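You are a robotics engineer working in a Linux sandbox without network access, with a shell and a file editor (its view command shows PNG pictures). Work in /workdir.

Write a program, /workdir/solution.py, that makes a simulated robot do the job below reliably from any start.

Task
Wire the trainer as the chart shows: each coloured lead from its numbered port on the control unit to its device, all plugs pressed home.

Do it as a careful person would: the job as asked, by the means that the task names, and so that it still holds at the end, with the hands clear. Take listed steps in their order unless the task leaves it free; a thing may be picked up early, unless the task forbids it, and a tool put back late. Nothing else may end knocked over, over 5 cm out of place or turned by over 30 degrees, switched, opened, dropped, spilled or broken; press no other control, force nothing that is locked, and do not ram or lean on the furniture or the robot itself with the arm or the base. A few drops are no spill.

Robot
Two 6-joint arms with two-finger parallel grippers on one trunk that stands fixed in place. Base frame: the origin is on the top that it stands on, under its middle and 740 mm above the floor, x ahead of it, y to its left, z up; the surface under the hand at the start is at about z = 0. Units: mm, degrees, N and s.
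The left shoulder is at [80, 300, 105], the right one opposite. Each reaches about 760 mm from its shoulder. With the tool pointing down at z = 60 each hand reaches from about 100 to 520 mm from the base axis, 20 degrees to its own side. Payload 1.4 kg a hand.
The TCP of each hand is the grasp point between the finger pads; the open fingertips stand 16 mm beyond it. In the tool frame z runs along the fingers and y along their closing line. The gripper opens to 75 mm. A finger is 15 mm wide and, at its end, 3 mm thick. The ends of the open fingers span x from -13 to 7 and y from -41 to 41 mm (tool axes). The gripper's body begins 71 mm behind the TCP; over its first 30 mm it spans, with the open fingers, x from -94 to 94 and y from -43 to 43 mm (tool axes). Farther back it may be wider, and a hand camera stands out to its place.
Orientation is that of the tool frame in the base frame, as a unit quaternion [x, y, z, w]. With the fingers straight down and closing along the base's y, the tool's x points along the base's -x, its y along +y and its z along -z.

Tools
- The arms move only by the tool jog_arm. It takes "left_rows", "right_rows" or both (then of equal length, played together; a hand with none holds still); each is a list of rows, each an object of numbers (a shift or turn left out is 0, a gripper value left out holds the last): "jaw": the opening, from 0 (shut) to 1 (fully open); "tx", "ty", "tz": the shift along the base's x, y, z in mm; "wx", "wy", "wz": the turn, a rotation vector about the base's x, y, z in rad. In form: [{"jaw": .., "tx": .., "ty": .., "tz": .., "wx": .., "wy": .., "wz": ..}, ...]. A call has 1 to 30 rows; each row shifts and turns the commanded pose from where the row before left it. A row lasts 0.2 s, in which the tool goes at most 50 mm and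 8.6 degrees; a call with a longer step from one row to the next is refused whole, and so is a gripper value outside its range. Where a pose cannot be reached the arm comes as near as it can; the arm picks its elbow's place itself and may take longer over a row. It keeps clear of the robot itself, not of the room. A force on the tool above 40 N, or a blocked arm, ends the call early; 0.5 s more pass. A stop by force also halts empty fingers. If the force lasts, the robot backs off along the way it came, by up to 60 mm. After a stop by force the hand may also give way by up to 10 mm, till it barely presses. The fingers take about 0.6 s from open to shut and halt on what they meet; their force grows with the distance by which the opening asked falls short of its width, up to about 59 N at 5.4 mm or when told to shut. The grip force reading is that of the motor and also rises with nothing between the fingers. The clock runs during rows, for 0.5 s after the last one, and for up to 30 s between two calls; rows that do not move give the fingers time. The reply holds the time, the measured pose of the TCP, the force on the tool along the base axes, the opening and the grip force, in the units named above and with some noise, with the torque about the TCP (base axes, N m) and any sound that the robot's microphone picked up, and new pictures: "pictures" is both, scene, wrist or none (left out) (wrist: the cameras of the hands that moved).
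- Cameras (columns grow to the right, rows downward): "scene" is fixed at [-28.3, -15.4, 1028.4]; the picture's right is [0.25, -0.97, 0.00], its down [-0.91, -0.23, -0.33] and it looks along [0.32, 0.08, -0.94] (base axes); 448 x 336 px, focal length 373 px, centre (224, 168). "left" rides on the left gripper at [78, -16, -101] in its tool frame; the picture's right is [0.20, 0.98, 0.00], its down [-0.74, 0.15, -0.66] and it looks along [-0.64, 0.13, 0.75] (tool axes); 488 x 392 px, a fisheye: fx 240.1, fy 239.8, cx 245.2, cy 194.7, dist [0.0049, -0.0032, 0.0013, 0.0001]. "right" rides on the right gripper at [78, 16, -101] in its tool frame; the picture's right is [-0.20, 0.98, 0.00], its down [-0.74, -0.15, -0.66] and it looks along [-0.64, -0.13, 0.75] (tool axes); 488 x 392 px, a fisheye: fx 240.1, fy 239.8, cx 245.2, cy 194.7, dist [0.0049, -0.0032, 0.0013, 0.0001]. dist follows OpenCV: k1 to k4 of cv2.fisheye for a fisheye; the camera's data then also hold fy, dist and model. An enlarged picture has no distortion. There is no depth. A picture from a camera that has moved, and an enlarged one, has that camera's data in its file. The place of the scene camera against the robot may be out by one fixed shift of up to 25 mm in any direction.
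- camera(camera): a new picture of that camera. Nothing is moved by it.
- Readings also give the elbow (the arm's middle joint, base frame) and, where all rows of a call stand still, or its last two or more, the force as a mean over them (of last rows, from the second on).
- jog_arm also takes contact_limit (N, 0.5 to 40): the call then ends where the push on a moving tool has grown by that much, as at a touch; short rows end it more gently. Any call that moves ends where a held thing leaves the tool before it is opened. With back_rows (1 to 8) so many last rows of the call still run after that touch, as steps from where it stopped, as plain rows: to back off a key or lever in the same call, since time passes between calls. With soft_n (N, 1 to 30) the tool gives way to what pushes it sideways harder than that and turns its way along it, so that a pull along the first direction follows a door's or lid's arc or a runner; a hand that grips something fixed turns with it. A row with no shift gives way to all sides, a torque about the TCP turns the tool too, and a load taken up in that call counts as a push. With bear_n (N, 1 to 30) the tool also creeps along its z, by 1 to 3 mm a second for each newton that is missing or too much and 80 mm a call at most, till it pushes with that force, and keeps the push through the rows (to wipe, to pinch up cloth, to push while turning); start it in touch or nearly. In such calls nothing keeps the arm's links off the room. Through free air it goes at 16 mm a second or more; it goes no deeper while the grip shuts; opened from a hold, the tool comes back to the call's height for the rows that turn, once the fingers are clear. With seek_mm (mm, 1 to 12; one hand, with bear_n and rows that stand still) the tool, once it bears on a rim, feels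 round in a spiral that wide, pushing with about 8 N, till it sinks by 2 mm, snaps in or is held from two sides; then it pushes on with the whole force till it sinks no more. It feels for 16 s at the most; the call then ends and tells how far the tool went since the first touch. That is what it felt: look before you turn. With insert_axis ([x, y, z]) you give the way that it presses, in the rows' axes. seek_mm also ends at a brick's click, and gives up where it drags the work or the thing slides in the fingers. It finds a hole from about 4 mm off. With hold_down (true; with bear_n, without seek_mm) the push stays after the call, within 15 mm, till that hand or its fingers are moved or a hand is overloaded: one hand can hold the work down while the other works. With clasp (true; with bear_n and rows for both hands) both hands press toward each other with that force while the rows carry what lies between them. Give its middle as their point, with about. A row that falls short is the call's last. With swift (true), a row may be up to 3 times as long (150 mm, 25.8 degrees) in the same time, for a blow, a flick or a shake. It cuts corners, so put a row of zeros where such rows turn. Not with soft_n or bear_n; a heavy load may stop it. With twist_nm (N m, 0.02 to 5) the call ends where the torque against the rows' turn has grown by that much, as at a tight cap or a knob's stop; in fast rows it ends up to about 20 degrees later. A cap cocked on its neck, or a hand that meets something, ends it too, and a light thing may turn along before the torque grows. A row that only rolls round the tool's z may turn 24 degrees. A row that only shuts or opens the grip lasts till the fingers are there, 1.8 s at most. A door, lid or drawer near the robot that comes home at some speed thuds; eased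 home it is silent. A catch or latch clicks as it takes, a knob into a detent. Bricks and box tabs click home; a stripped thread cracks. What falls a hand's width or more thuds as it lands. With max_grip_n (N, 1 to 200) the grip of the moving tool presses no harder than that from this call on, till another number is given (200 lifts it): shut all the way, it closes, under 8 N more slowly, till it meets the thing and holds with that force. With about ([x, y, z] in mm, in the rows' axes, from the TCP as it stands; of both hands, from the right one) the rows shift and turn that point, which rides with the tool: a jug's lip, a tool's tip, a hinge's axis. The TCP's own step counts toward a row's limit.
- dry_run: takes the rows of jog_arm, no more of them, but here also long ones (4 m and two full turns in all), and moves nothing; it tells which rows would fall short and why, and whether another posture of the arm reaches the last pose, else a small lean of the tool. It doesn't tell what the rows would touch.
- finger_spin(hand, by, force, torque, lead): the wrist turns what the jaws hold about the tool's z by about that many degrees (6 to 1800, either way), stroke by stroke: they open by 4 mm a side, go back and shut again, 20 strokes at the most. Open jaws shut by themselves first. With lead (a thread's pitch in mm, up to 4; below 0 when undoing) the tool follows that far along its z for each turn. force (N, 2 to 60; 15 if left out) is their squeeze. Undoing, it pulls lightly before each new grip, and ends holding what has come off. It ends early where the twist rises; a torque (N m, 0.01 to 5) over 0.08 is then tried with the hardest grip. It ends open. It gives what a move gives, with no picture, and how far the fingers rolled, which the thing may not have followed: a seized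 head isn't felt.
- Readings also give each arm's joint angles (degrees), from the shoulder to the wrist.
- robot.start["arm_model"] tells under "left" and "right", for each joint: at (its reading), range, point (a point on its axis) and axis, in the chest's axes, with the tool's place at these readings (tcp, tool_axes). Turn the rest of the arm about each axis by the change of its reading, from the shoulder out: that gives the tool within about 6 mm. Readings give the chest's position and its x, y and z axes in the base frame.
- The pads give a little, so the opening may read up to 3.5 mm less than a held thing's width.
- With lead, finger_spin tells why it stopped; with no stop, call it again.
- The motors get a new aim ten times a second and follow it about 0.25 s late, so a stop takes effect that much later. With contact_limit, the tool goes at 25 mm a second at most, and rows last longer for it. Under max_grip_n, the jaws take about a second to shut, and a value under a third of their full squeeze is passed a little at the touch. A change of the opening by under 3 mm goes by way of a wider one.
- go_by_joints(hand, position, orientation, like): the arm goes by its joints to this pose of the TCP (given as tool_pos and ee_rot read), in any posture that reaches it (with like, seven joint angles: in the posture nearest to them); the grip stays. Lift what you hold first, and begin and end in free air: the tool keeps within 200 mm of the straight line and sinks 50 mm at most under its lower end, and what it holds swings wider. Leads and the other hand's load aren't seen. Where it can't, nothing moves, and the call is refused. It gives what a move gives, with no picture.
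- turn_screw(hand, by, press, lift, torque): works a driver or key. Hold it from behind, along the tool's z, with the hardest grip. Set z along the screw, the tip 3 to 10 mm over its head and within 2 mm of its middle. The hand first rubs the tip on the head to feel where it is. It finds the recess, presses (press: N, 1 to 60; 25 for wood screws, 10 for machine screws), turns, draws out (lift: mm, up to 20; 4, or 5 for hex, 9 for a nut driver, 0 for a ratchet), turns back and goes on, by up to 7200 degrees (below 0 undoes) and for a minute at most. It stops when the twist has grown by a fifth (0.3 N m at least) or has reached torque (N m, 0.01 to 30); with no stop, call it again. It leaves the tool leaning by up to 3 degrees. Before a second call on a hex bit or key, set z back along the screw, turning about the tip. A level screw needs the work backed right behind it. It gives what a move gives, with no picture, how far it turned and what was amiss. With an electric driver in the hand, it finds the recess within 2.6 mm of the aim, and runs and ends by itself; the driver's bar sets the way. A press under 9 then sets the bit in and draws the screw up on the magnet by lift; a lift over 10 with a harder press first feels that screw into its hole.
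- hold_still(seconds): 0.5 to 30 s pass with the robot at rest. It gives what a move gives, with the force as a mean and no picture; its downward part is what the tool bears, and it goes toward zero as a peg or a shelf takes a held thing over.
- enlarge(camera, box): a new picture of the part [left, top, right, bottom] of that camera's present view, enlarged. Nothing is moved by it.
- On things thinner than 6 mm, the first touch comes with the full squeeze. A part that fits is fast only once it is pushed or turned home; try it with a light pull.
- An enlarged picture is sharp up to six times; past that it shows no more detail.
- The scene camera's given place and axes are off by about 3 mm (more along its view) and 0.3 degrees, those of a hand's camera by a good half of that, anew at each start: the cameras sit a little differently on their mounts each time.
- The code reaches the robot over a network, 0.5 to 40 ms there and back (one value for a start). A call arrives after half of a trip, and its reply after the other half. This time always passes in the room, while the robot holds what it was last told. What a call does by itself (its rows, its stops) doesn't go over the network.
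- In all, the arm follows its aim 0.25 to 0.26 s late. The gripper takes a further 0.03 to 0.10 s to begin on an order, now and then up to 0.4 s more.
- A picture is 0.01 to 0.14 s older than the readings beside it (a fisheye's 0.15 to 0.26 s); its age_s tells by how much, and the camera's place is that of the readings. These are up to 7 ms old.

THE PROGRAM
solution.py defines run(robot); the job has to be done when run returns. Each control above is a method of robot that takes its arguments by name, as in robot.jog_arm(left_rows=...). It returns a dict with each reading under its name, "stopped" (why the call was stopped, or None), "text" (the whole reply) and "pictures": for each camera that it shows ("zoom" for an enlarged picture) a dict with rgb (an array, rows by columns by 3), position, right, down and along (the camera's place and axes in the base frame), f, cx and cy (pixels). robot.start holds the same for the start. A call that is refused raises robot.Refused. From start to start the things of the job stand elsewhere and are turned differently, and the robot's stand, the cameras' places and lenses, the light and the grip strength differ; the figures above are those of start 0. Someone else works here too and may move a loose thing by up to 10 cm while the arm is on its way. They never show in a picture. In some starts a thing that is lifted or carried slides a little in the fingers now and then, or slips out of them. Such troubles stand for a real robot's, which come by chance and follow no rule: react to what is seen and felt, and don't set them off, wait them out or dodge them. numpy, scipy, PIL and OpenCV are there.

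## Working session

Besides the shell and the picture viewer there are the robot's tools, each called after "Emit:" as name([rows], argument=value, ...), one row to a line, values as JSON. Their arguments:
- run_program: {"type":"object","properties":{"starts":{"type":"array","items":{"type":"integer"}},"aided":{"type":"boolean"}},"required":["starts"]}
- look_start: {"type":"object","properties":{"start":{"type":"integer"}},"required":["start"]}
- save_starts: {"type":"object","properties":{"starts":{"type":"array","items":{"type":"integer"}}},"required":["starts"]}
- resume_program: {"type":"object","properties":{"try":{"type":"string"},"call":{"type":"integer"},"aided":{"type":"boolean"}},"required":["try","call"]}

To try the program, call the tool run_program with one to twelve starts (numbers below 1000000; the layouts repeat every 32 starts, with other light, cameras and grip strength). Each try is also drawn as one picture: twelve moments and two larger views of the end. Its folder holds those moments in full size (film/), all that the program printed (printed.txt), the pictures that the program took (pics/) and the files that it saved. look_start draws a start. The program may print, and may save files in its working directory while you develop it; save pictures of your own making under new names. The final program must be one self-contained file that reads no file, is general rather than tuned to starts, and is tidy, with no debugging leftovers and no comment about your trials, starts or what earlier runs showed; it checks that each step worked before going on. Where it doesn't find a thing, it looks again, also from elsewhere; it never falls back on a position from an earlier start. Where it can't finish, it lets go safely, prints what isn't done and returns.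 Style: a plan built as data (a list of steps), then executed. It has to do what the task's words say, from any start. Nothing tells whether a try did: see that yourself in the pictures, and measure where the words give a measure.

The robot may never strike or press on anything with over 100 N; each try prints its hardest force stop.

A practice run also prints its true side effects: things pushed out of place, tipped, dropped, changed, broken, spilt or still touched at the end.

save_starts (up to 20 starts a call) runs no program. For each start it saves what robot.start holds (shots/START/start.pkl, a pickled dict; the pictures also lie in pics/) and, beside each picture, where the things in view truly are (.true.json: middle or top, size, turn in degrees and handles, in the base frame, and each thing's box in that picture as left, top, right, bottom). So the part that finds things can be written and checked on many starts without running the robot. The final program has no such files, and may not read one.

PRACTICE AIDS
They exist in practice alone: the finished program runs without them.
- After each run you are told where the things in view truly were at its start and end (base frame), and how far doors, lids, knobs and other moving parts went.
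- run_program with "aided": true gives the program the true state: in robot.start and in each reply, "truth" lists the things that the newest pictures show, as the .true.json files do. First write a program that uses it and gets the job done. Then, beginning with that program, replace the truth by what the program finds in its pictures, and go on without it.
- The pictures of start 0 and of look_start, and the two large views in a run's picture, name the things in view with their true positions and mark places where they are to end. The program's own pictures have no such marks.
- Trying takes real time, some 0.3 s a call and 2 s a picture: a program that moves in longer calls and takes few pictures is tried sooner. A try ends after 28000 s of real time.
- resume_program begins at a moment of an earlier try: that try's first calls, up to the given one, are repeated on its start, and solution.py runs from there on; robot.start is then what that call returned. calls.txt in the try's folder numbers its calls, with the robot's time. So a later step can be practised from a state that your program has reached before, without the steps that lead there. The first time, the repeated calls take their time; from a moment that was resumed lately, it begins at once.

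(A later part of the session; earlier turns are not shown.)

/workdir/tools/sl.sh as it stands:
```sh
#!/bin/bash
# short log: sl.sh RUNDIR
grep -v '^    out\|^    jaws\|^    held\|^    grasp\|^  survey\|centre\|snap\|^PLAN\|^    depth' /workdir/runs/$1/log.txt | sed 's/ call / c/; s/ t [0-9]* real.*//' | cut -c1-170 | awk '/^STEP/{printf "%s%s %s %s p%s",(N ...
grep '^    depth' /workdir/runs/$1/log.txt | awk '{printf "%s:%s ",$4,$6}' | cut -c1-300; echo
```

Emit:
run_program(starts=[0,2,6,8])

```text
start 0: the program ran to its end; ended at 986 s after 942 calls; force stops 0; side effects: none; picture: runs/033_start0/film.png
truly, at the start (base frame, mm): red patch lead middle [268.0, 76.0, 5.0]; red plug middle [379.0, 145.0, 8.0], turned -76.0 degrees; red plug middle [385.0, 65.0, 8.0], turned -76.0 degrees; yellow patch lead middle [293.0, -268.0, 3.0]; yellow plug middle [386.0, -184.0, 8.0], turned -67.0 degrees; yellow plug middle [417.0, -258.0, 8.0], turned -66.0 degrees; blue patch lead middle [253.0, 217.0, 3.0]; blue plug middle [365.0, 271.0, 8.0], turned -83.0 degrees; blue plug middle [376.0, 192.0, 8.0], turned -83.0 degrees; green patch lead middle [265.0, -31.0, 4.0]; green plug middle [384.0, -62.0, 8.0], turned -123.0 degrees; green plug middle [343.0, -131.0, 8.0], turned -126.0 degrees; yellow block middle [405.0, -465.0, 13.0], turned -69.0 degrees; red block middle [305.0, -475.0, 13.0], turned -99.0 degrees; upper arm link middle [392.0, -627.0, 162.0], turned to 0.0 degrees (shut 0.0, open 90.0); arm turret middle [392.0, -627.0, 61.0], turned to -0.0 degrees (shut -30.0, open 90.0)
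truly, at the end (base frame, mm): red patch lead middle [334.0, -4.0, 18.0]; red plug middle [430.0, 114.0, 34.0], turned -90.0 degrees; red plug middle [430.0, -130.0, 34.0], turned -91.0 degrees; yellow patch lead middle [335.0, 183.0, 15.0]; yellow plug middle [430.0, 325.0, 34.0], turned -90.0 degrees; yellow plug middle [430.0, 68.0, 34.0], turned -90.0 degrees; blue patch lead middle [284.0, 68.0, 12.0]; blue plug middle [427.0, 22.0, 34.0], turned -89.0 degrees; blue plug middle [291.0, -16.0, 8.0], turned -118.0 degrees; green patch lead middle [379.0, 91.0, 33.0]; green plug middle [430.0, 220.0, 34.0], turned 54.0 degrees; green plug middle [395.0, 110.0, 11.0], turned 133.0 degrees; red block middle [305.0, -475.0, 13.0], turned -99.0 degrees; yellow block middle [405.0, -465.0, 13.0], turned -69.0 degrees; upper arm link middle [392.0, -627.0, 162.0], turned to 0.0 degrees (shut 0.0, open 90.0); forearm link middle [393.0, -628.0, 267.0], turned to -0.0 degrees (shut 0.0, open 90.0)
truly, parts that move: upper arm link turns from 0 (shut) to 90 (open) degrees: 0 at the start, 0 to 0 on the way, 0 at the end; arm turret turns from -30 (shut) to 90 (open) degrees: -0 at the start, -0 to -0 on the way, -0 at the end; forearm link turns from 0 (shut) to 90 (open) degrees: -0 at the start, -0 to -0 on the way, -0 at the end; suction wrist turns from 0 (shut) to 120 (open) degrees: 0 at the start, 0 to 0 on the way, 0 at the end
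Trying anew: the right arm was stopped: out of reach.
Trying anew: the yellow plug is not where it was seen.
Trying anew: the lead is caught and holds the hand back.
Trying anew: another lead lies in the way of the yellow plug.
Trying anew: another lead lies in the way of the green plug.
Trying anew: another lead lies in the way of the yellow plug.
Stopped: dev limit
Not done: blue lead in socket VALVE, green lead in socket 4
steps 22 pics 505

start 2: the program ran to its end; ended at 981 s after 908 calls; force stops 1, the hardest at 40 N; side effects: none; picture: runs/033_start2/film.png
truly, at the start (base frame, mm): red patch lead middle [275.0, 126.0, 3.0]; red plug middle [397.0, 152.0, 8.0], turned -97.0 degrees; red plug middle [388.0, 73.0, 8.0], turned -97.0 degrees; yellow patch lead middle [299.0, -137.0, 3.0]; yellow plug middle [422.0, -118.0, 8.0], turned -100.0 degrees; yellow plug middle [408.0, -197.0, 8.0], turned -100.0 degrees; blue patch lead middle [335.0, 273.0, 3.0]; blue plug middle [450.0, 319.0, 8.0], turned -87.0 degrees; blue plug middle [455.0, 239.0, 8.0], turned -87.0 degrees; green patch lead middle [320.0, -24.0, 3.0]; green plug middle [437.0, 19.0, 8.0], turned -88.0 degrees; green plug middle [440.0, -61.0, 8.0], turned -88.0 degrees; yellow block middle [455.0, -465.0, 13.0], turned -69.0 degrees; red block middle [355.0, -475.0, 13.0], turned -99.0 degrees; upper arm link middle [442.0, -627.0, 162.0], turned to 0.0 degrees (shut 0.0, open 90.0); arm turret middle [442.0, -627.0, 61.0], turned to -0.0 degrees (shut -30.0, open 90.0)
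truly, at the end (base frame, mm): red patch lead middle [354.0, 77.0, 9.0]; red plug middle [480.0, 114.0, 34.0], turned -90.0 degrees; red plug middle [461.0, 53.0, 8.0], turned -75.0 degrees; yellow patch lead middle [332.0, 165.0, 11.0]; yellow plug middle [382.0, 291.0, 10.0], turned -87.0 degrees; yellow plug middle [480.0, 68.0, 34.0], turned -90.0 degrees; blue patch lead middle [383.0, -107.0, 14.0]; blue plug middle [480.0, 22.0, 34.0], turned -89.0 degrees; blue plug middle [480.0, -235.0, 34.0], turned -91.0 degrees; green patch lead middle [290.0, -92.0, 8.0]; green plug middle [426.0, -13.0, 9.0], turned -81.0 degrees; green plug middle [362.0, -223.0, 11.0], turned -123.0 degrees; red block middle [355.0, -475.0, 13.0], turned -99.0 degrees; yellow block middle [455.0, -465.0, 13.0], turned -69.0 degrees; upper arm link middle [442.0, -627.0, 162.0], turned to 0.0 degrees (shut 0.0, open 90.0); forearm link middle [443.0, -628.0, 267.0], turned to -0.0 degrees (shut 0.0, open 90.0)
truly, parts that move: upper arm link turns from 0 (shut) to 90 (open) degrees: 0 at the start, 0 to 0 on the way, 0 at the end; arm turret turns from -30 (shut) to 90 (open) degrees: -0 at the start, -0 to -0 on the way, -0 at the end; forearm link turns from 0 (shut) to 90 (open) degrees: -0 at the start, -0 to -0 on the way, -0 at the end; suction wrist turns from 0 (shut) to 120 (open) degrees: 0 at the start, 0 to 0 on the way, 0 at the end
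Trying anew: another lead lies in the way of the yellow plug.
Trying anew: the plug does not go home in socket BEAM.
Trying anew: the green plug is not where it was seen.
Trying anew: the green plug is not where it was seen.
Trying anew: the left arm was stopped: out of reach.
Trying anew: the fingers shut on 0.0 mm, which is not the lead alone.
Trying anew: the fingers shut on 18.2 mm, which is not the lead alone.
Trying anew: the left arm was stopped: stopped in row 4 (left hand): the force on the tool passed its limit at 40 N (the readings are from after the stop); the commanded pose is now the measured one.
Trying anew: the fingers shut on 18.5 mm, which is not the lead alone.
Trying anew: the fingers shut on 18.5 mm, which is not the lead alone.
Stopped: dev limit
Not done: red lead in socket MOTOR, yellow lead in socket BEAM, green lead in socket COLOUR, green lead in socket 4
steps 23 pics 488

start 6: the program ran to its end; ended at 1269 s after 1261 calls; force stops 0; side effects: none; picture: runs/033_start6/film.png
truly, at the start (base frame, mm): red patch lead middle [318.0, 120.0, 3.0]; red plug middle [427.0, 169.0, 8.0], turned -78.0 degrees; red plug middle [443.0, 91.0, 8.0], turned -78.0 degrees; yellow patch lead middle [245.0, -191.0, 3.0]; yellow plug middle [355.0, -132.0, 8.0], turned -80.0 degrees; yellow plug middle [368.0, -210.0, 8.0], turned -80.0 degrees; blue patch lead middle [242.0, 334.0, 3.0]; blue plug middle [349.0, 399.0, 8.0], turned -77.0 degrees; blue plug middle [366.0, 321.0, 8.0], turned -77.0 degrees; green patch lead middle [253.0, 36.0, 3.0]; green plug middle [371.0, 74.0, 8.0], turned -91.0 degrees; green plug middle [370.0, -6.0, 8.0], turned -91.0 degrees; yellow block middle [455.0, -415.0, 13.0], turned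 -69.0 degrees; red block middle [355.0, -425.0, 13.0], turned -99.0 degrees; upper arm link middle [442.0, -577.0, 162.0], turned to 0.0 degrees (shut 0.0, open 90.0); arm turret middle [442.0, -577.0, 61.0], turned to -0.0 degrees (shut -30.0, open 90.0)
truly, at the end (base frame, mm): red patch lead middle [382.0, 51.0, 13.0]; red plug middle [480.0, 164.0, 34.0], turned -90.0 degrees; red plug middle [480.0, -80.0, 34.0], turned -90.0 degrees; yellow patch lead middle [333.0, 114.0, 10.0]; yellow plug middle [395.0, 187.0, 9.0], turned -89.0 degrees; yellow plug middle [480.0, 118.0, 34.0], turned -91.0 degrees; blue patch lead middle [381.0, -55.0, 16.0]; blue plug middle [480.0, 72.0, 34.0], turned -90.0 degrees; blue plug middle [480.0, -185.0, 34.0], turned -90.0 degrees; green patch lead middle [379.0, 146.0, 15.0]; green plug middle [480.0, 270.0, 34.0], turned -90.0 degrees; green plug middle [480.0, 26.0, 34.0], turned -90.0 degrees; red block middle [355.0, -425.0, 13.0], turned -99.0 degrees; yellow block middle [455.0, -415.0, 13.0], turned -69.0 degrees; forearm link middle [443.0, -578.0, 267.0], turned to -0.0 degrees (shut 0.0, open 90.0); upper arm link middle [442.0, -577.0, 162.0], turned to 0.0 degrees (shut 0.0, open 90.0)
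truly, parts that move: upper arm link turns from 0 (shut) to 90 (open) degrees: 0 at the start, 0 to 0 on the way, 0 at the end; arm turret turns from -30 (shut) to 90 (open) degrees: -0 at the start, -0 to -0 on the way, -0 at the end; forearm link turns from 0 (shut) to 90 (open) degrees: -0 at the start, -0 to -0 on the way, -0 at the end; suction wrist turns from 0 (shut) to 120 (open) degrees: 0 at the start, 0 to 0 on the way, 0 at the end
Trying anew: the right arm was stopped: out of reach.
Trying anew: the plug does not go home in socket BEAM.
Trying anew: the plug does not go home in socket BEAM.
Trying anew: the plug does not go home in socket BEAM.
Trying anew: the plug does not go home in socket BEAM.
Trying anew: the plug does not go home in socket BEAM.
Trying anew: another lead lies in the way of the yellow plug.
Trying anew: the plug does not go home in socket BEAM.
Stopped: dev limit
Not done: yellow lead in socket BEAM
steps 22 pics 681

start 8: the program ran to its end; ended at 1364 s after 1386 calls; force stops 0; side effects: none; picture: runs/033_start8/film.png
truly, at the start (base frame, mm): red patch lead middle [277.0, -70.0, 3.0]; red plug middle [397.0, -37.0, 8.0], turned -93.0 degrees; red plug middle [392.0, -117.0, 8.0], turned -93.0 degrees; yellow patch lead middle [270.0, -391.0, 3.0]; yellow plug middle [386.0, -345.0, 8.0], turned -87.0 degrees; yellow plug middle [390.0, -425.0, 8.0], turned -87.0 degrees; blue patch lead middle [279.0, 75.0, 3.0]; blue plug middle [372.0, 158.0, 8.0], turned -67.0 degrees; blue plug middle [403.0, 84.0, 8.0], turned -67.0 degrees; green patch lead middle [278.0, -213.0, 3.0]; green plug middle [400.0, -190.0, 8.0], turned -98.0 degrees; green plug middle [389.0, -270.0, 8.0], turned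 -98.0 degrees; wiring chart middle [630.0, -141.0, 188.0], turned -88.0 degrees; yellow block middle [405.0, -615.0, 13.0], turned -69.0 degrees; red block middle [305.0, -625.0, 13.0], turned -99.0 degrees
truly, at the end (base frame, mm): red patch lead middle [329.0, -156.0, 15.0]; red plug middle [430.0, -36.0, 34.0], turned -90.0 degrees; red plug middle [430.0, -280.0, 34.0], turned -90.0 degrees; yellow patch lead middle [269.0, -52.0, 10.0]; yellow plug middle [306.0, 53.0, 9.0], turned -87.0 degrees; yellow plug middle [430.0, -82.0, 34.0], turned -90.0 degrees; blue patch lead middle [331.0, -254.0, 15.0]; blue plug middle [429.0, -128.0, 34.0], turned -91.0 degrees; blue plug middle [430.0, -385.0, 33.0], turned -90.0 degrees; green patch lead middle [409.0, -41.0, 29.0]; green plug middle [428.0, 70.0, 32.0], turned -89.0 degrees; green plug middle [429.0, -174.0, 34.0], turned -90.0 degrees; red block middle [305.0, -625.0, 13.0], turned -99.0 degrees; yellow block middle [405.0, -615.0, 13.0], turned -69.0 degrees; wiring chart middle [630.0, -141.0, 188.0], turned -88.0 degrees
truly, parts that move: arm turret turns from -30 (shut) to 90 (open) degrees: -0 at the start, -0 to -0 on the way, -0 at the end; upper arm link turns from 0 (shut) to 90 (open) degrees: 0 at the start, 0 to 0 on the way, 0 at the end; forearm link turns from 0 (shut) to 90 (open) degrees: -0 at the start, -0 to -0 on the way, -0 at the end
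Trying anew: the plug does not go home in socket BEAM.
Trying anew: the plug does not go home in socket BEAM.
Trying anew: the plug does not go home in socket BEAM.
Trying anew: the plug does not go home in socket BEAM.
Trying anew: the hand does not get over the yellow plug.
Trying anew: the plug does not go home in socket BEAM.
Trying anew: the hand does not get over the yellow plug.
Trying anew: the plug does not go home in socket BEAM.
Trying anew: the plug does not go home in socket BEAM.
Stopped: dev limit
Not done: yellow lead in socket BEAM
steps 22 pics 772
```

```bash
cd /workdir && for s in 6 8; do grep -A22 'STEP.*yBE' runs/033_start$s/log.txt | grep 'STEP\|held\|heard\|TROUBLE\|LOOK\|STOP' | cut -c1-150 | head -30; echo; done
```

```text
STEP 16 L:yBE call 708 pic 363 t 738 real 1002
    held 721 tip [-112.7   85.6   37.7] ypr [ 9.4  0.6 -0.8] in hand [-1.7 -0.1 19.6] 0.3 sh 0.92 w 13.6 F199/0.66
    held 731 tip [-31.2 280.5  32.5] ypr [0.4 0.2 0.4] in hand [-1.7 -0.1 19.7] 0.3 sh 0.85 w 13.6 F43/0.67
    held 736 tip [ -4.2 280.5  34.8] ypr [ 0.5  0.1 -0.2] in hand [-1.4 -0.1 19.2] 0.4 sh 0.88 w 13.6 F39/0.75
    held 741 tip [  1.6 280.2  34.2] ypr [-0.   0.2 -0.1] in hand [-1.5 -0.1 19.2] 0.3 sh 0.88 w 13.6 F36/0.78
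    742 ['heard: snap']
    held 745 tip [  8.2 280.   34.3] ypr [-0.2 -0.4  0.5] in hand [-1.2 -0.2 18.9] 0.5 sh 0.93 w 13.6 F37/0.84
   STOP 746 stopped in row 8 (left hand): the arm was blocked; the commanded pose is now the measured one
    held 749 tip [  8.4 280.1  34.3] ypr [-0.1 -0.5  0.8] in hand [-1.2 -0.2 19. ] 0.5 sh 0.94 w 13.6 F39/0.81
   STOP 750 stopped in row 9 (left hand): the arm was blocked; the commanded pose is now the measured one
    held 753 tip [  8.  280.   34.4] ypr [-0.1 -1.   0.8] in hand [-1.1 -0.2 18.8] 0.7 sh 0.93 w 13.6 F38/0.86
    754 ['heard: pop']
  TROUBLE 760 the plug does not go home in socket BEAM
STEP 17 L:yBE call 794 pic 412 t 821 real 1110
    held 808 tip [-108.3   87.6   35.2] ypr [7.6 2.8 0.1] in hand [-2.9  0.  18.2] -0.3 sh 0.83 w 13.6 F210/0.70
    held 818 tip [-27.5 277.8  33.7] ypr [ 0.1 -0.1 -1. ] in hand [-2.7 -0.  17.9] -0.4 sh 0.85 w 13.6 F46/0.66
    held 823 tip [ -2.5 279.3  35.2] ypr [ 0.4 -0.1 -0.6] in hand [-2.6 -0.  17.7] -0.4 sh 0.80 w 13.6 F37/0.71
    held 828 tip [  1.5 280.2  34.2] ypr [-0.2  0.2  0.3] in hand [-2.6 -0.  17.7] -0.4 sh 0.82 w 13.6 F33/0.80
    829 ['heard: snap']
    held 832 tip [  8.  280.   34.4] ypr [-0.4 -0.3  0.8] in hand [-2.3 -0.1 17.3] -0.1 sh 0.92 w 13.6 F35/0.83
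   STOP 833 stopped in row 8 (left hand): the arm was blocked; the commanded pose is now the measured one
    held 836 tip [  8.2 280.1  34.3] ypr [-0.4 -0.2  1. ] in hand [-2.3 -0.1 17.3] -0.2 sh 0.92 w 13.6 F32/0.71
   STOP 837 stopped in row 9 (left hand): the arm was blocked; the commanded pose is now the measured one
    held 840 tip [  8.2 280.   34.4] ypr [-0.3 -0.9  1.2] in hand [-2.3 -0.2 17.4] -0.1 sh 0.93 w 13.6 F34/0.77
    841 ['heard: pop']
  TROUBLE 847 the plug does not go home in socket BEAM
STEP 18 L:yBE call 881 pic 461 t 906 real 1221
    held 894 tip [-106.9   89.4   36.5] ypr [ 5.9  3.5 -0.3] in hand [-4.1 -0.1 18.2] -0.1 sh 0.89 w 13.6 F211/0.70
    held 904 tip [-28.9 276.1  33.4] ypr [ 0.2  0.2 -0.7] in hand [-4.  -0.1 18.2] -0.0 sh 0.86 w 13.6 F45/0.64
    held 909 tip [ -3.5 278.8  37. ] ypr [-0.3 -2.3 -0.1] in hand [-3.6 -0.3 16.7] -1.9 sh 0.39 w 13.6 F39/0.78

STEP 11 L:yBE call 528 pic 277 t 542 real 817
    held 543 tip [-106.8   93.2   37.6] ypr [14.1  1.2  0.1] in hand [-3.9 -0.2 17. ] 0.2 sh 0.85 w 13.8 F205/0.71
    held 553 tip [-30.2 282.5  31.2] ypr [-0.4  0.8  0.8] in hand [-3.7 -0.2 16.7] 0.2 sh 0.86 w 13.8 F41/0.73
    held 558 tip [ -4.8 279.7  32.7] ypr [-0.3  0.3 -0. ] in hand [-3.5 -0.2 16.3] 0.1 sh 0.85 w 13.8 F45/0.76
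    held 563 tip [  0.8 280.2  34.2] ypr [-0.2  0.5  0.1] in hand [-3.4 -0.2 16.2] 0.1 sh 0.88 w 13.8 F39/0.76
    held 568 tip [ -4.4 280.5  32.5] ypr [-0.1  0.4  0.3] in hand [-3.3 -0.2 16.1] 0.2 sh 0.88 w 13.8 F37/0.77
    held 573 tip [  0.9 280.2  34.2] ypr [-0.3  0.4  0.2] in hand [-3.3 -0.2 16.1] 0.2 sh 0.88 w 13.8 F40/0.82
    held 578 tip [ -2.4 279.8  33.9] ypr [-0.2  0.6  0. ] in hand [-3.5 -0.2 16.3] 0.3 sh 0.89 w 13.8 F39/0.76
    held 583 tip [  1.5 280.2  34.2] ypr [-0.1  0.5  0. ] in hand [-3.3 -0.2 16.1] 0.2 sh 0.86 w 13.8 F41/0.85
    584 ['heard: snap']
    held 587 tip [  8.  280.1  34.4] ypr [ 0.1  0.  -0.1] in hand [-3.1 -0.3 15.9] 0.3 sh 0.90 w 13.8 F35/0.88
   STOP 588 stopped in row 10 (left hand): the arm was blocked; the commanded pose is now the measured one
    held 591 tip [  8.3 280.1  34.4] ypr [0.3 0.1 0.1] in hand [-3.2 -0.3 16. ] 0.4 sh 0.90 w 13.8 F36/0.78
   STOP 592 stopped in row 9 (left hand): the arm was blocked; the commanded pose is now the measured one
    held 595 tip [  8.5 280.1  34.2] ypr [ 0.3 -0.1  0.1] in hand [-3.3 -0.3 16.1] 0.4 sh 0.90 w 13.8 F36/0.84
    596 ['heard: pop']
  TROUBLE 602 the plug does not go home in socket BEAM
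STEP 13 L:yBE call 672 pic 359 t 685 real 974
    held 686 tip [-92.1  95.5  37.9] ypr [11.2  1.3 -0.4] in hand [-2.  -0.2 17.9] 0.0 sh 0.90 w 13.8 F222/0.72
    held 695 tip [-30.  282.2  32.1] ypr [0.3 0.2 0.2] in hand [-1.8 -0.2 17.5] -0.0 sh 0.89 w 13.8 F41/0.73
    held 700 tip [ -4.6 279.4  32.2] ypr [ 0.2  0.5 -0.1] in hand [-1.6 -0.2 17.3] 0.0 sh 0.92 w 13.8 F40/0.67
    held 705 tip [ -3.1 278.9  33.1] ypr [-0.4  0.   0.5] in hand [-1.  -0.5 16.4] 0.1 sh 0.90 w 13.8 F39/0.74
    held 710 tip [  2.6 280.1  34.2] ypr [ 0.3  0.6 -0.5] in hand [-1.5 -0.2 17.1] 0.1 sh 0.90 w 13.8 F41/0.77
    711 ['heard: snap']
    held 714 tip [  7.9 280.   34.4] ypr [ 0.4 -0.1 -0.6] in hand [-1.2 -0.3 16.8] 0.1 sh 0.97 w 13.8 F39/0.91
   STOP 715 stopped in row 8 (left hand): the arm was blocked; the commanded pose is now the measured one
    held 718 tip [  8.  280.1  34.5] ypr [ 0.5 -0.1 -0.7] in hand [-1.2 -0.3 16.7] 0.2 sh 0.96 w 13.8 F39/0.81
   STOP 719 stopped in row 9 (left hand): the arm was blocked; the commanded pose is now the measured one
    held 722 tip [  8.2 280.1  34.3] ypr [ 0.5 -0.2 -0.8] in hand [-1.2 -0.3 16.8] 0.3 sh 0.96 w 13.8 F34/0.77
    723 ['heard: pop']
```

```bash
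cd /workdir && for s in 0 2; do tools/sl.sh 033_start$s; echo; done; cat > tools/st.py <<'E'
import sys,cv2,numpy as np
im=cv2.imread(f'/workdir/runs/{sys.argv[1]}/steps.png'); H,W=294,560
ks=[int(k) for k in sys.argv[2:]] or range(im.shape[0]//H*3)
t=[im[k//3*H:k//3*H+H,k%3*W:k%3*W+W][:265,20:540].copy() for k in ks]
for a,k in zip(t,ks): a[:16,:200]=im[k//3*H:k//3*H+16,k%3*W:k%3*W+200]
t=[a for a in t if a.any()]; t+=[0*t[0]]*(-len(t)%4)
o=np.vstack([np.hstack(t[k:k+4]) for k in range(0,len(t),4)])
cv2.imwrite('/workdir/view/a.png',cv2.resize(o,None,fx=.85,fy=.85,interpolation=cv2.INTER_AREA))
E
python3 tools/st.py 033_start0
```

```text
  trainer 9 left True (451.5,23.7,0.0|-1) F597/0.86
  trainer 19 right True (449.7,56.7,0.0|-2) F489/0.97
 | 1 L:r1 c36 p27 | 2 L:br(-140,-90,0) c92 p59 | 3 L:b3 c132 p78 | 4 R:bVA c184 p106 | 5 R:rMO c235 p132 | 6 R:gr(-105,-180,0)(-42, 0, pc289
   SHORT 300 far as the arm can: row 4 (row 4: joint 6 at its end (1 is at the shoulder); short by 10.0 mm and 0.0 degrees) [226.4, 422.0, 248.2] [302.6, -83.5, 45.4]
  TROUBLE 307 the right arm was stopped: out of reach
 | 7 L:gl(-140,60,0) c318 p170 | 8 L:gl(-70,240,0) c359 p189 | 9 L:gl(-140,300,0) c399 p209 | 10 R:yl(-105,-210,0)(-42, 35, pc441 | 11 R:yl(-175,-150,0)(-42, 35, pc478
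  TROUBLE 483 the yellow plug is not where it was seen
 | 12 R:yl(-70,-120,0)(-42, 35, pc494 | 13 R:yr(-140,-270,0)(-42, 35, pc531
    542 ['heard: pop']
  TROUBLE 551 the lead is caught and holds the hand back
 | 14 L:yl(-105,60,0) c586 p305
    IN THE WAY 591
  TROUBLE 591 another lead lies in the way of the yellow plug
 | 15 L:gCO c601 p316 | 16 L:g4 c654 p344
    IN THE WAY 663
  TROUBLE 663 another lead lies in the way of the green plug
 | 17 R:yl(-140,60,0) c675 p360
    IN THE WAY 680
  TROUBLE 680 another lead lies in the way of the yellow plug
 | 18 L:yl(-140,60,0) c691 p372
    IN THE WAY 696
 | 19 L:yl(-105,90,0) c733 p393 | 20 L:yl(-70,120,0) c770 p412 | 21 R:y2 c809 p433 | 22 L:yBE c873 p467
   STOP 912 stopped in row 9 (left hand): the arm was blocked; the commanded pose is now the measured one
END calls 942 t 985.6 pics 505 real 1454
1:10.3 3:7.7 MOTOR:10.1 VALVE:-inf VALVE:-inf 


  trainer 9 left True (492.5,36.3,0.0|-1) F500/0.83
  trainer 19 right True (500.6,33.5,0.0|-2) F485/0.93
 | 1 L:r1 c36 p27 | 2 L:br(-140,-60,0) c90 p57 | 3 L:bl(-105,150,0) c131 p77 | 4 L:bl(-140,180,0) c169 p97 | 5 L:b3 c208 p118 | 6 R:br(-140,-180,0)(-42, 35, pc272 | 7 R:bVA c313 p171 | 8 R:yl(-140,60,0) c364 p198 | 9 R:y2 c406 p218
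    IN THE WAY 410
  TROUBLE 410 another lead lies in the way of the yellow plug
 | 10 L:yl(-140,180,0) c423 p231 | 11 R:y2 c462 p249 | 12 L:yBE c512 p275
   STOP 550 stopped in row 9 (left hand): the arm was blocked; the commanded pose is now the measured one
   STOP 554 stopped in row 9 (left hand): the arm was blocked; the commanded pose is now the measured one
    558 ['heard: pop']
  TROUBLE 564 the plug does not go home in socket BEAM
 | 13 R:gr(-140,-270,0) c593 p320 | 14 R:gl(-70,-60,0)(-42, 35, pc635
  TROUBLE 640 the green plug is not where it was seen
 | 15 R:gr(-175,-300,0) c653 p354
    LOOK FAILED 656 right F10/1.00 (-133.5,-308.7,53.4|-122)
  TROUBLE 657 the green plug is not where it was seen
 | 16 L:gl(-70,-60,0)(-42, 35, pc670
   SHORT 671 ar as the arm can: row 12 (row 12: joint 4 at its end (1 is at the shoulder); short by 5.0 mm and 1.0 degrees) [400.5, -25.2, 55.5] [222.7, -417.4, 239.1]
  TROUBLE 671 the left arm was stopped: out of reach
 | 17 R:gr(-175,-300,0) c685 p377
  TROUBLE 698 the fingers shut on 0.0 mm, which is not the lead alone
 | 18 R:gl(-70,-60,0)(-42, 35, pc712 | 19 L:yBE c750 p409
  TROUBLE 764 the fingers shut on 18.2 mm, which is not the lead alone
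 | 20 L:yl(-105,240,0)(-42, 35, pc777
   STOP 797 stopped in row 4 (left hand): the force on the tool passed its limit at 40 N (the readings are from after the stop); the commanded pose is now the mea
  TROUBLE 804 the left arm was stopped: stopped in row 4 (left hand): the force on the tool passed its limit at 40 N (the readings are from after the stop); the commanded
 | 21 L:yBE c818 p441
  TROUBLE 832 the fingers shut on 18.5 mm, which is not the lead alone
 | 22 L:yl(-105,240,0)(-42, 35, pc845 | 23 L:yBE c881 p473
  TROUBLE 895 the fingers shut on 18.5 mm, which is not the lead alone
END calls 908 t 976.2 pics 488 real 1309
1:10.3 2:10.3 3:10.1 VALVE:10.3 
```

View /workdir/view/a.png

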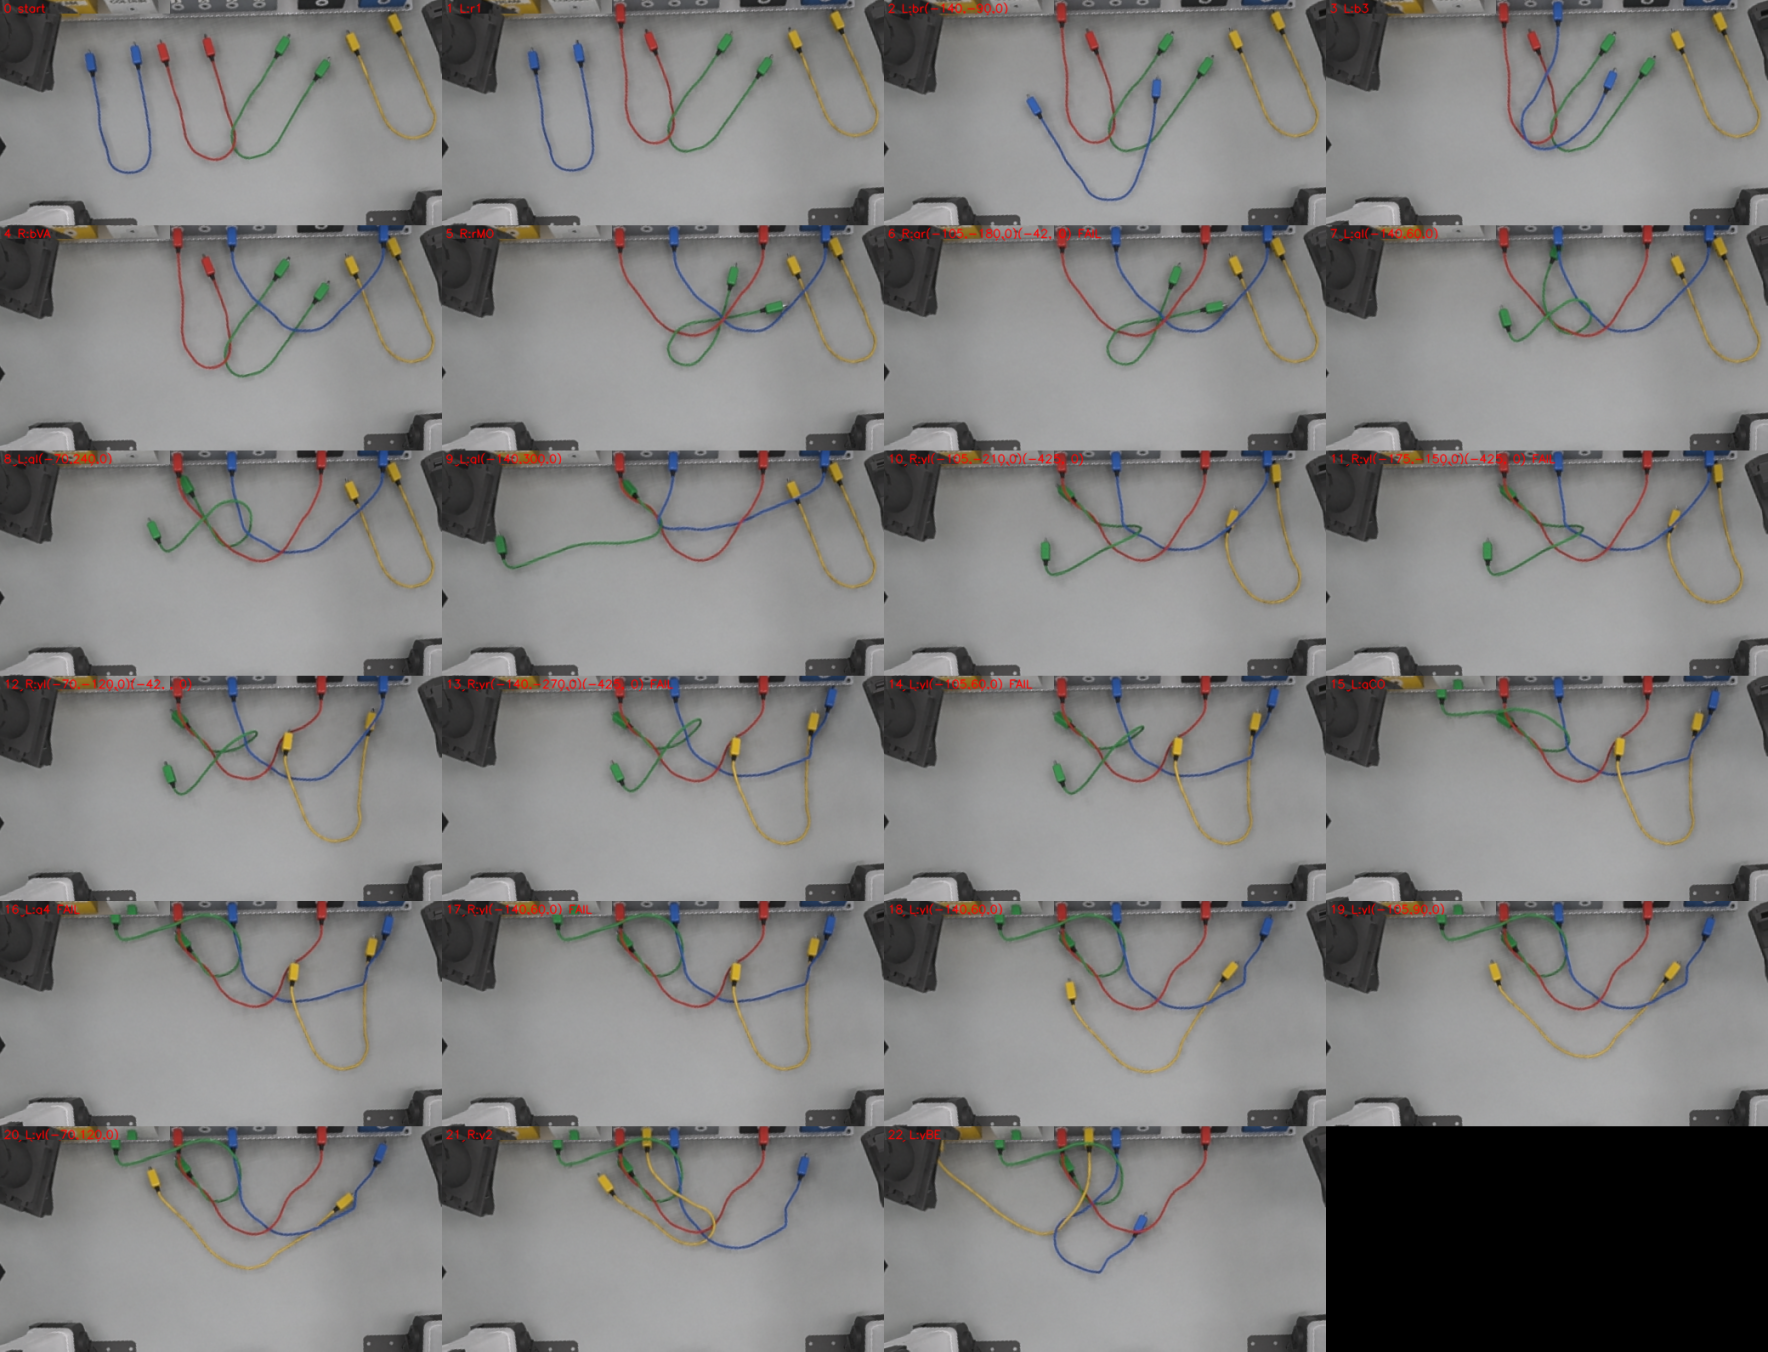

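```bash
cd /workdir && python3 tools/st.py 033_start2 0 1 2 3 4 5 6 7 8 9 10 11 12 13 14 15 16 17 18 19 20 21 22 23; cp view/a.png view/b.png; python3 tools/st.py 033_start6 $(seq 0 15); cp view/a.png view/c.png;  python3 tools/st.py 033_start8 $(seq 0 11) 14 17 20 22; tools/sl.sh 033_start8 | head -3 | cut -c1-400
```

```text
  trainer 9 left True (451.2,-89.2,0.0|2) F426/0.74
  trainer 19 right True (446.6,-103.6,0.0|-2) F613/0.90
 | 1 R:r1 c36 p27 | 2 R:g4 c90 p56 | 3 R:gCO c140 p83 | 4 R:rr(-105,0,0)(-42, 35, pc193 | 5 R:rMO c227 p125 | 6 R:yl(-140,60,0) c277 p151 | 7 R:y2 c318 p170 | 8 R:br(-105,-60,0) c369 p197 | 9 R:b3 c412 p217 | 10 R:bVA c465 p244
```

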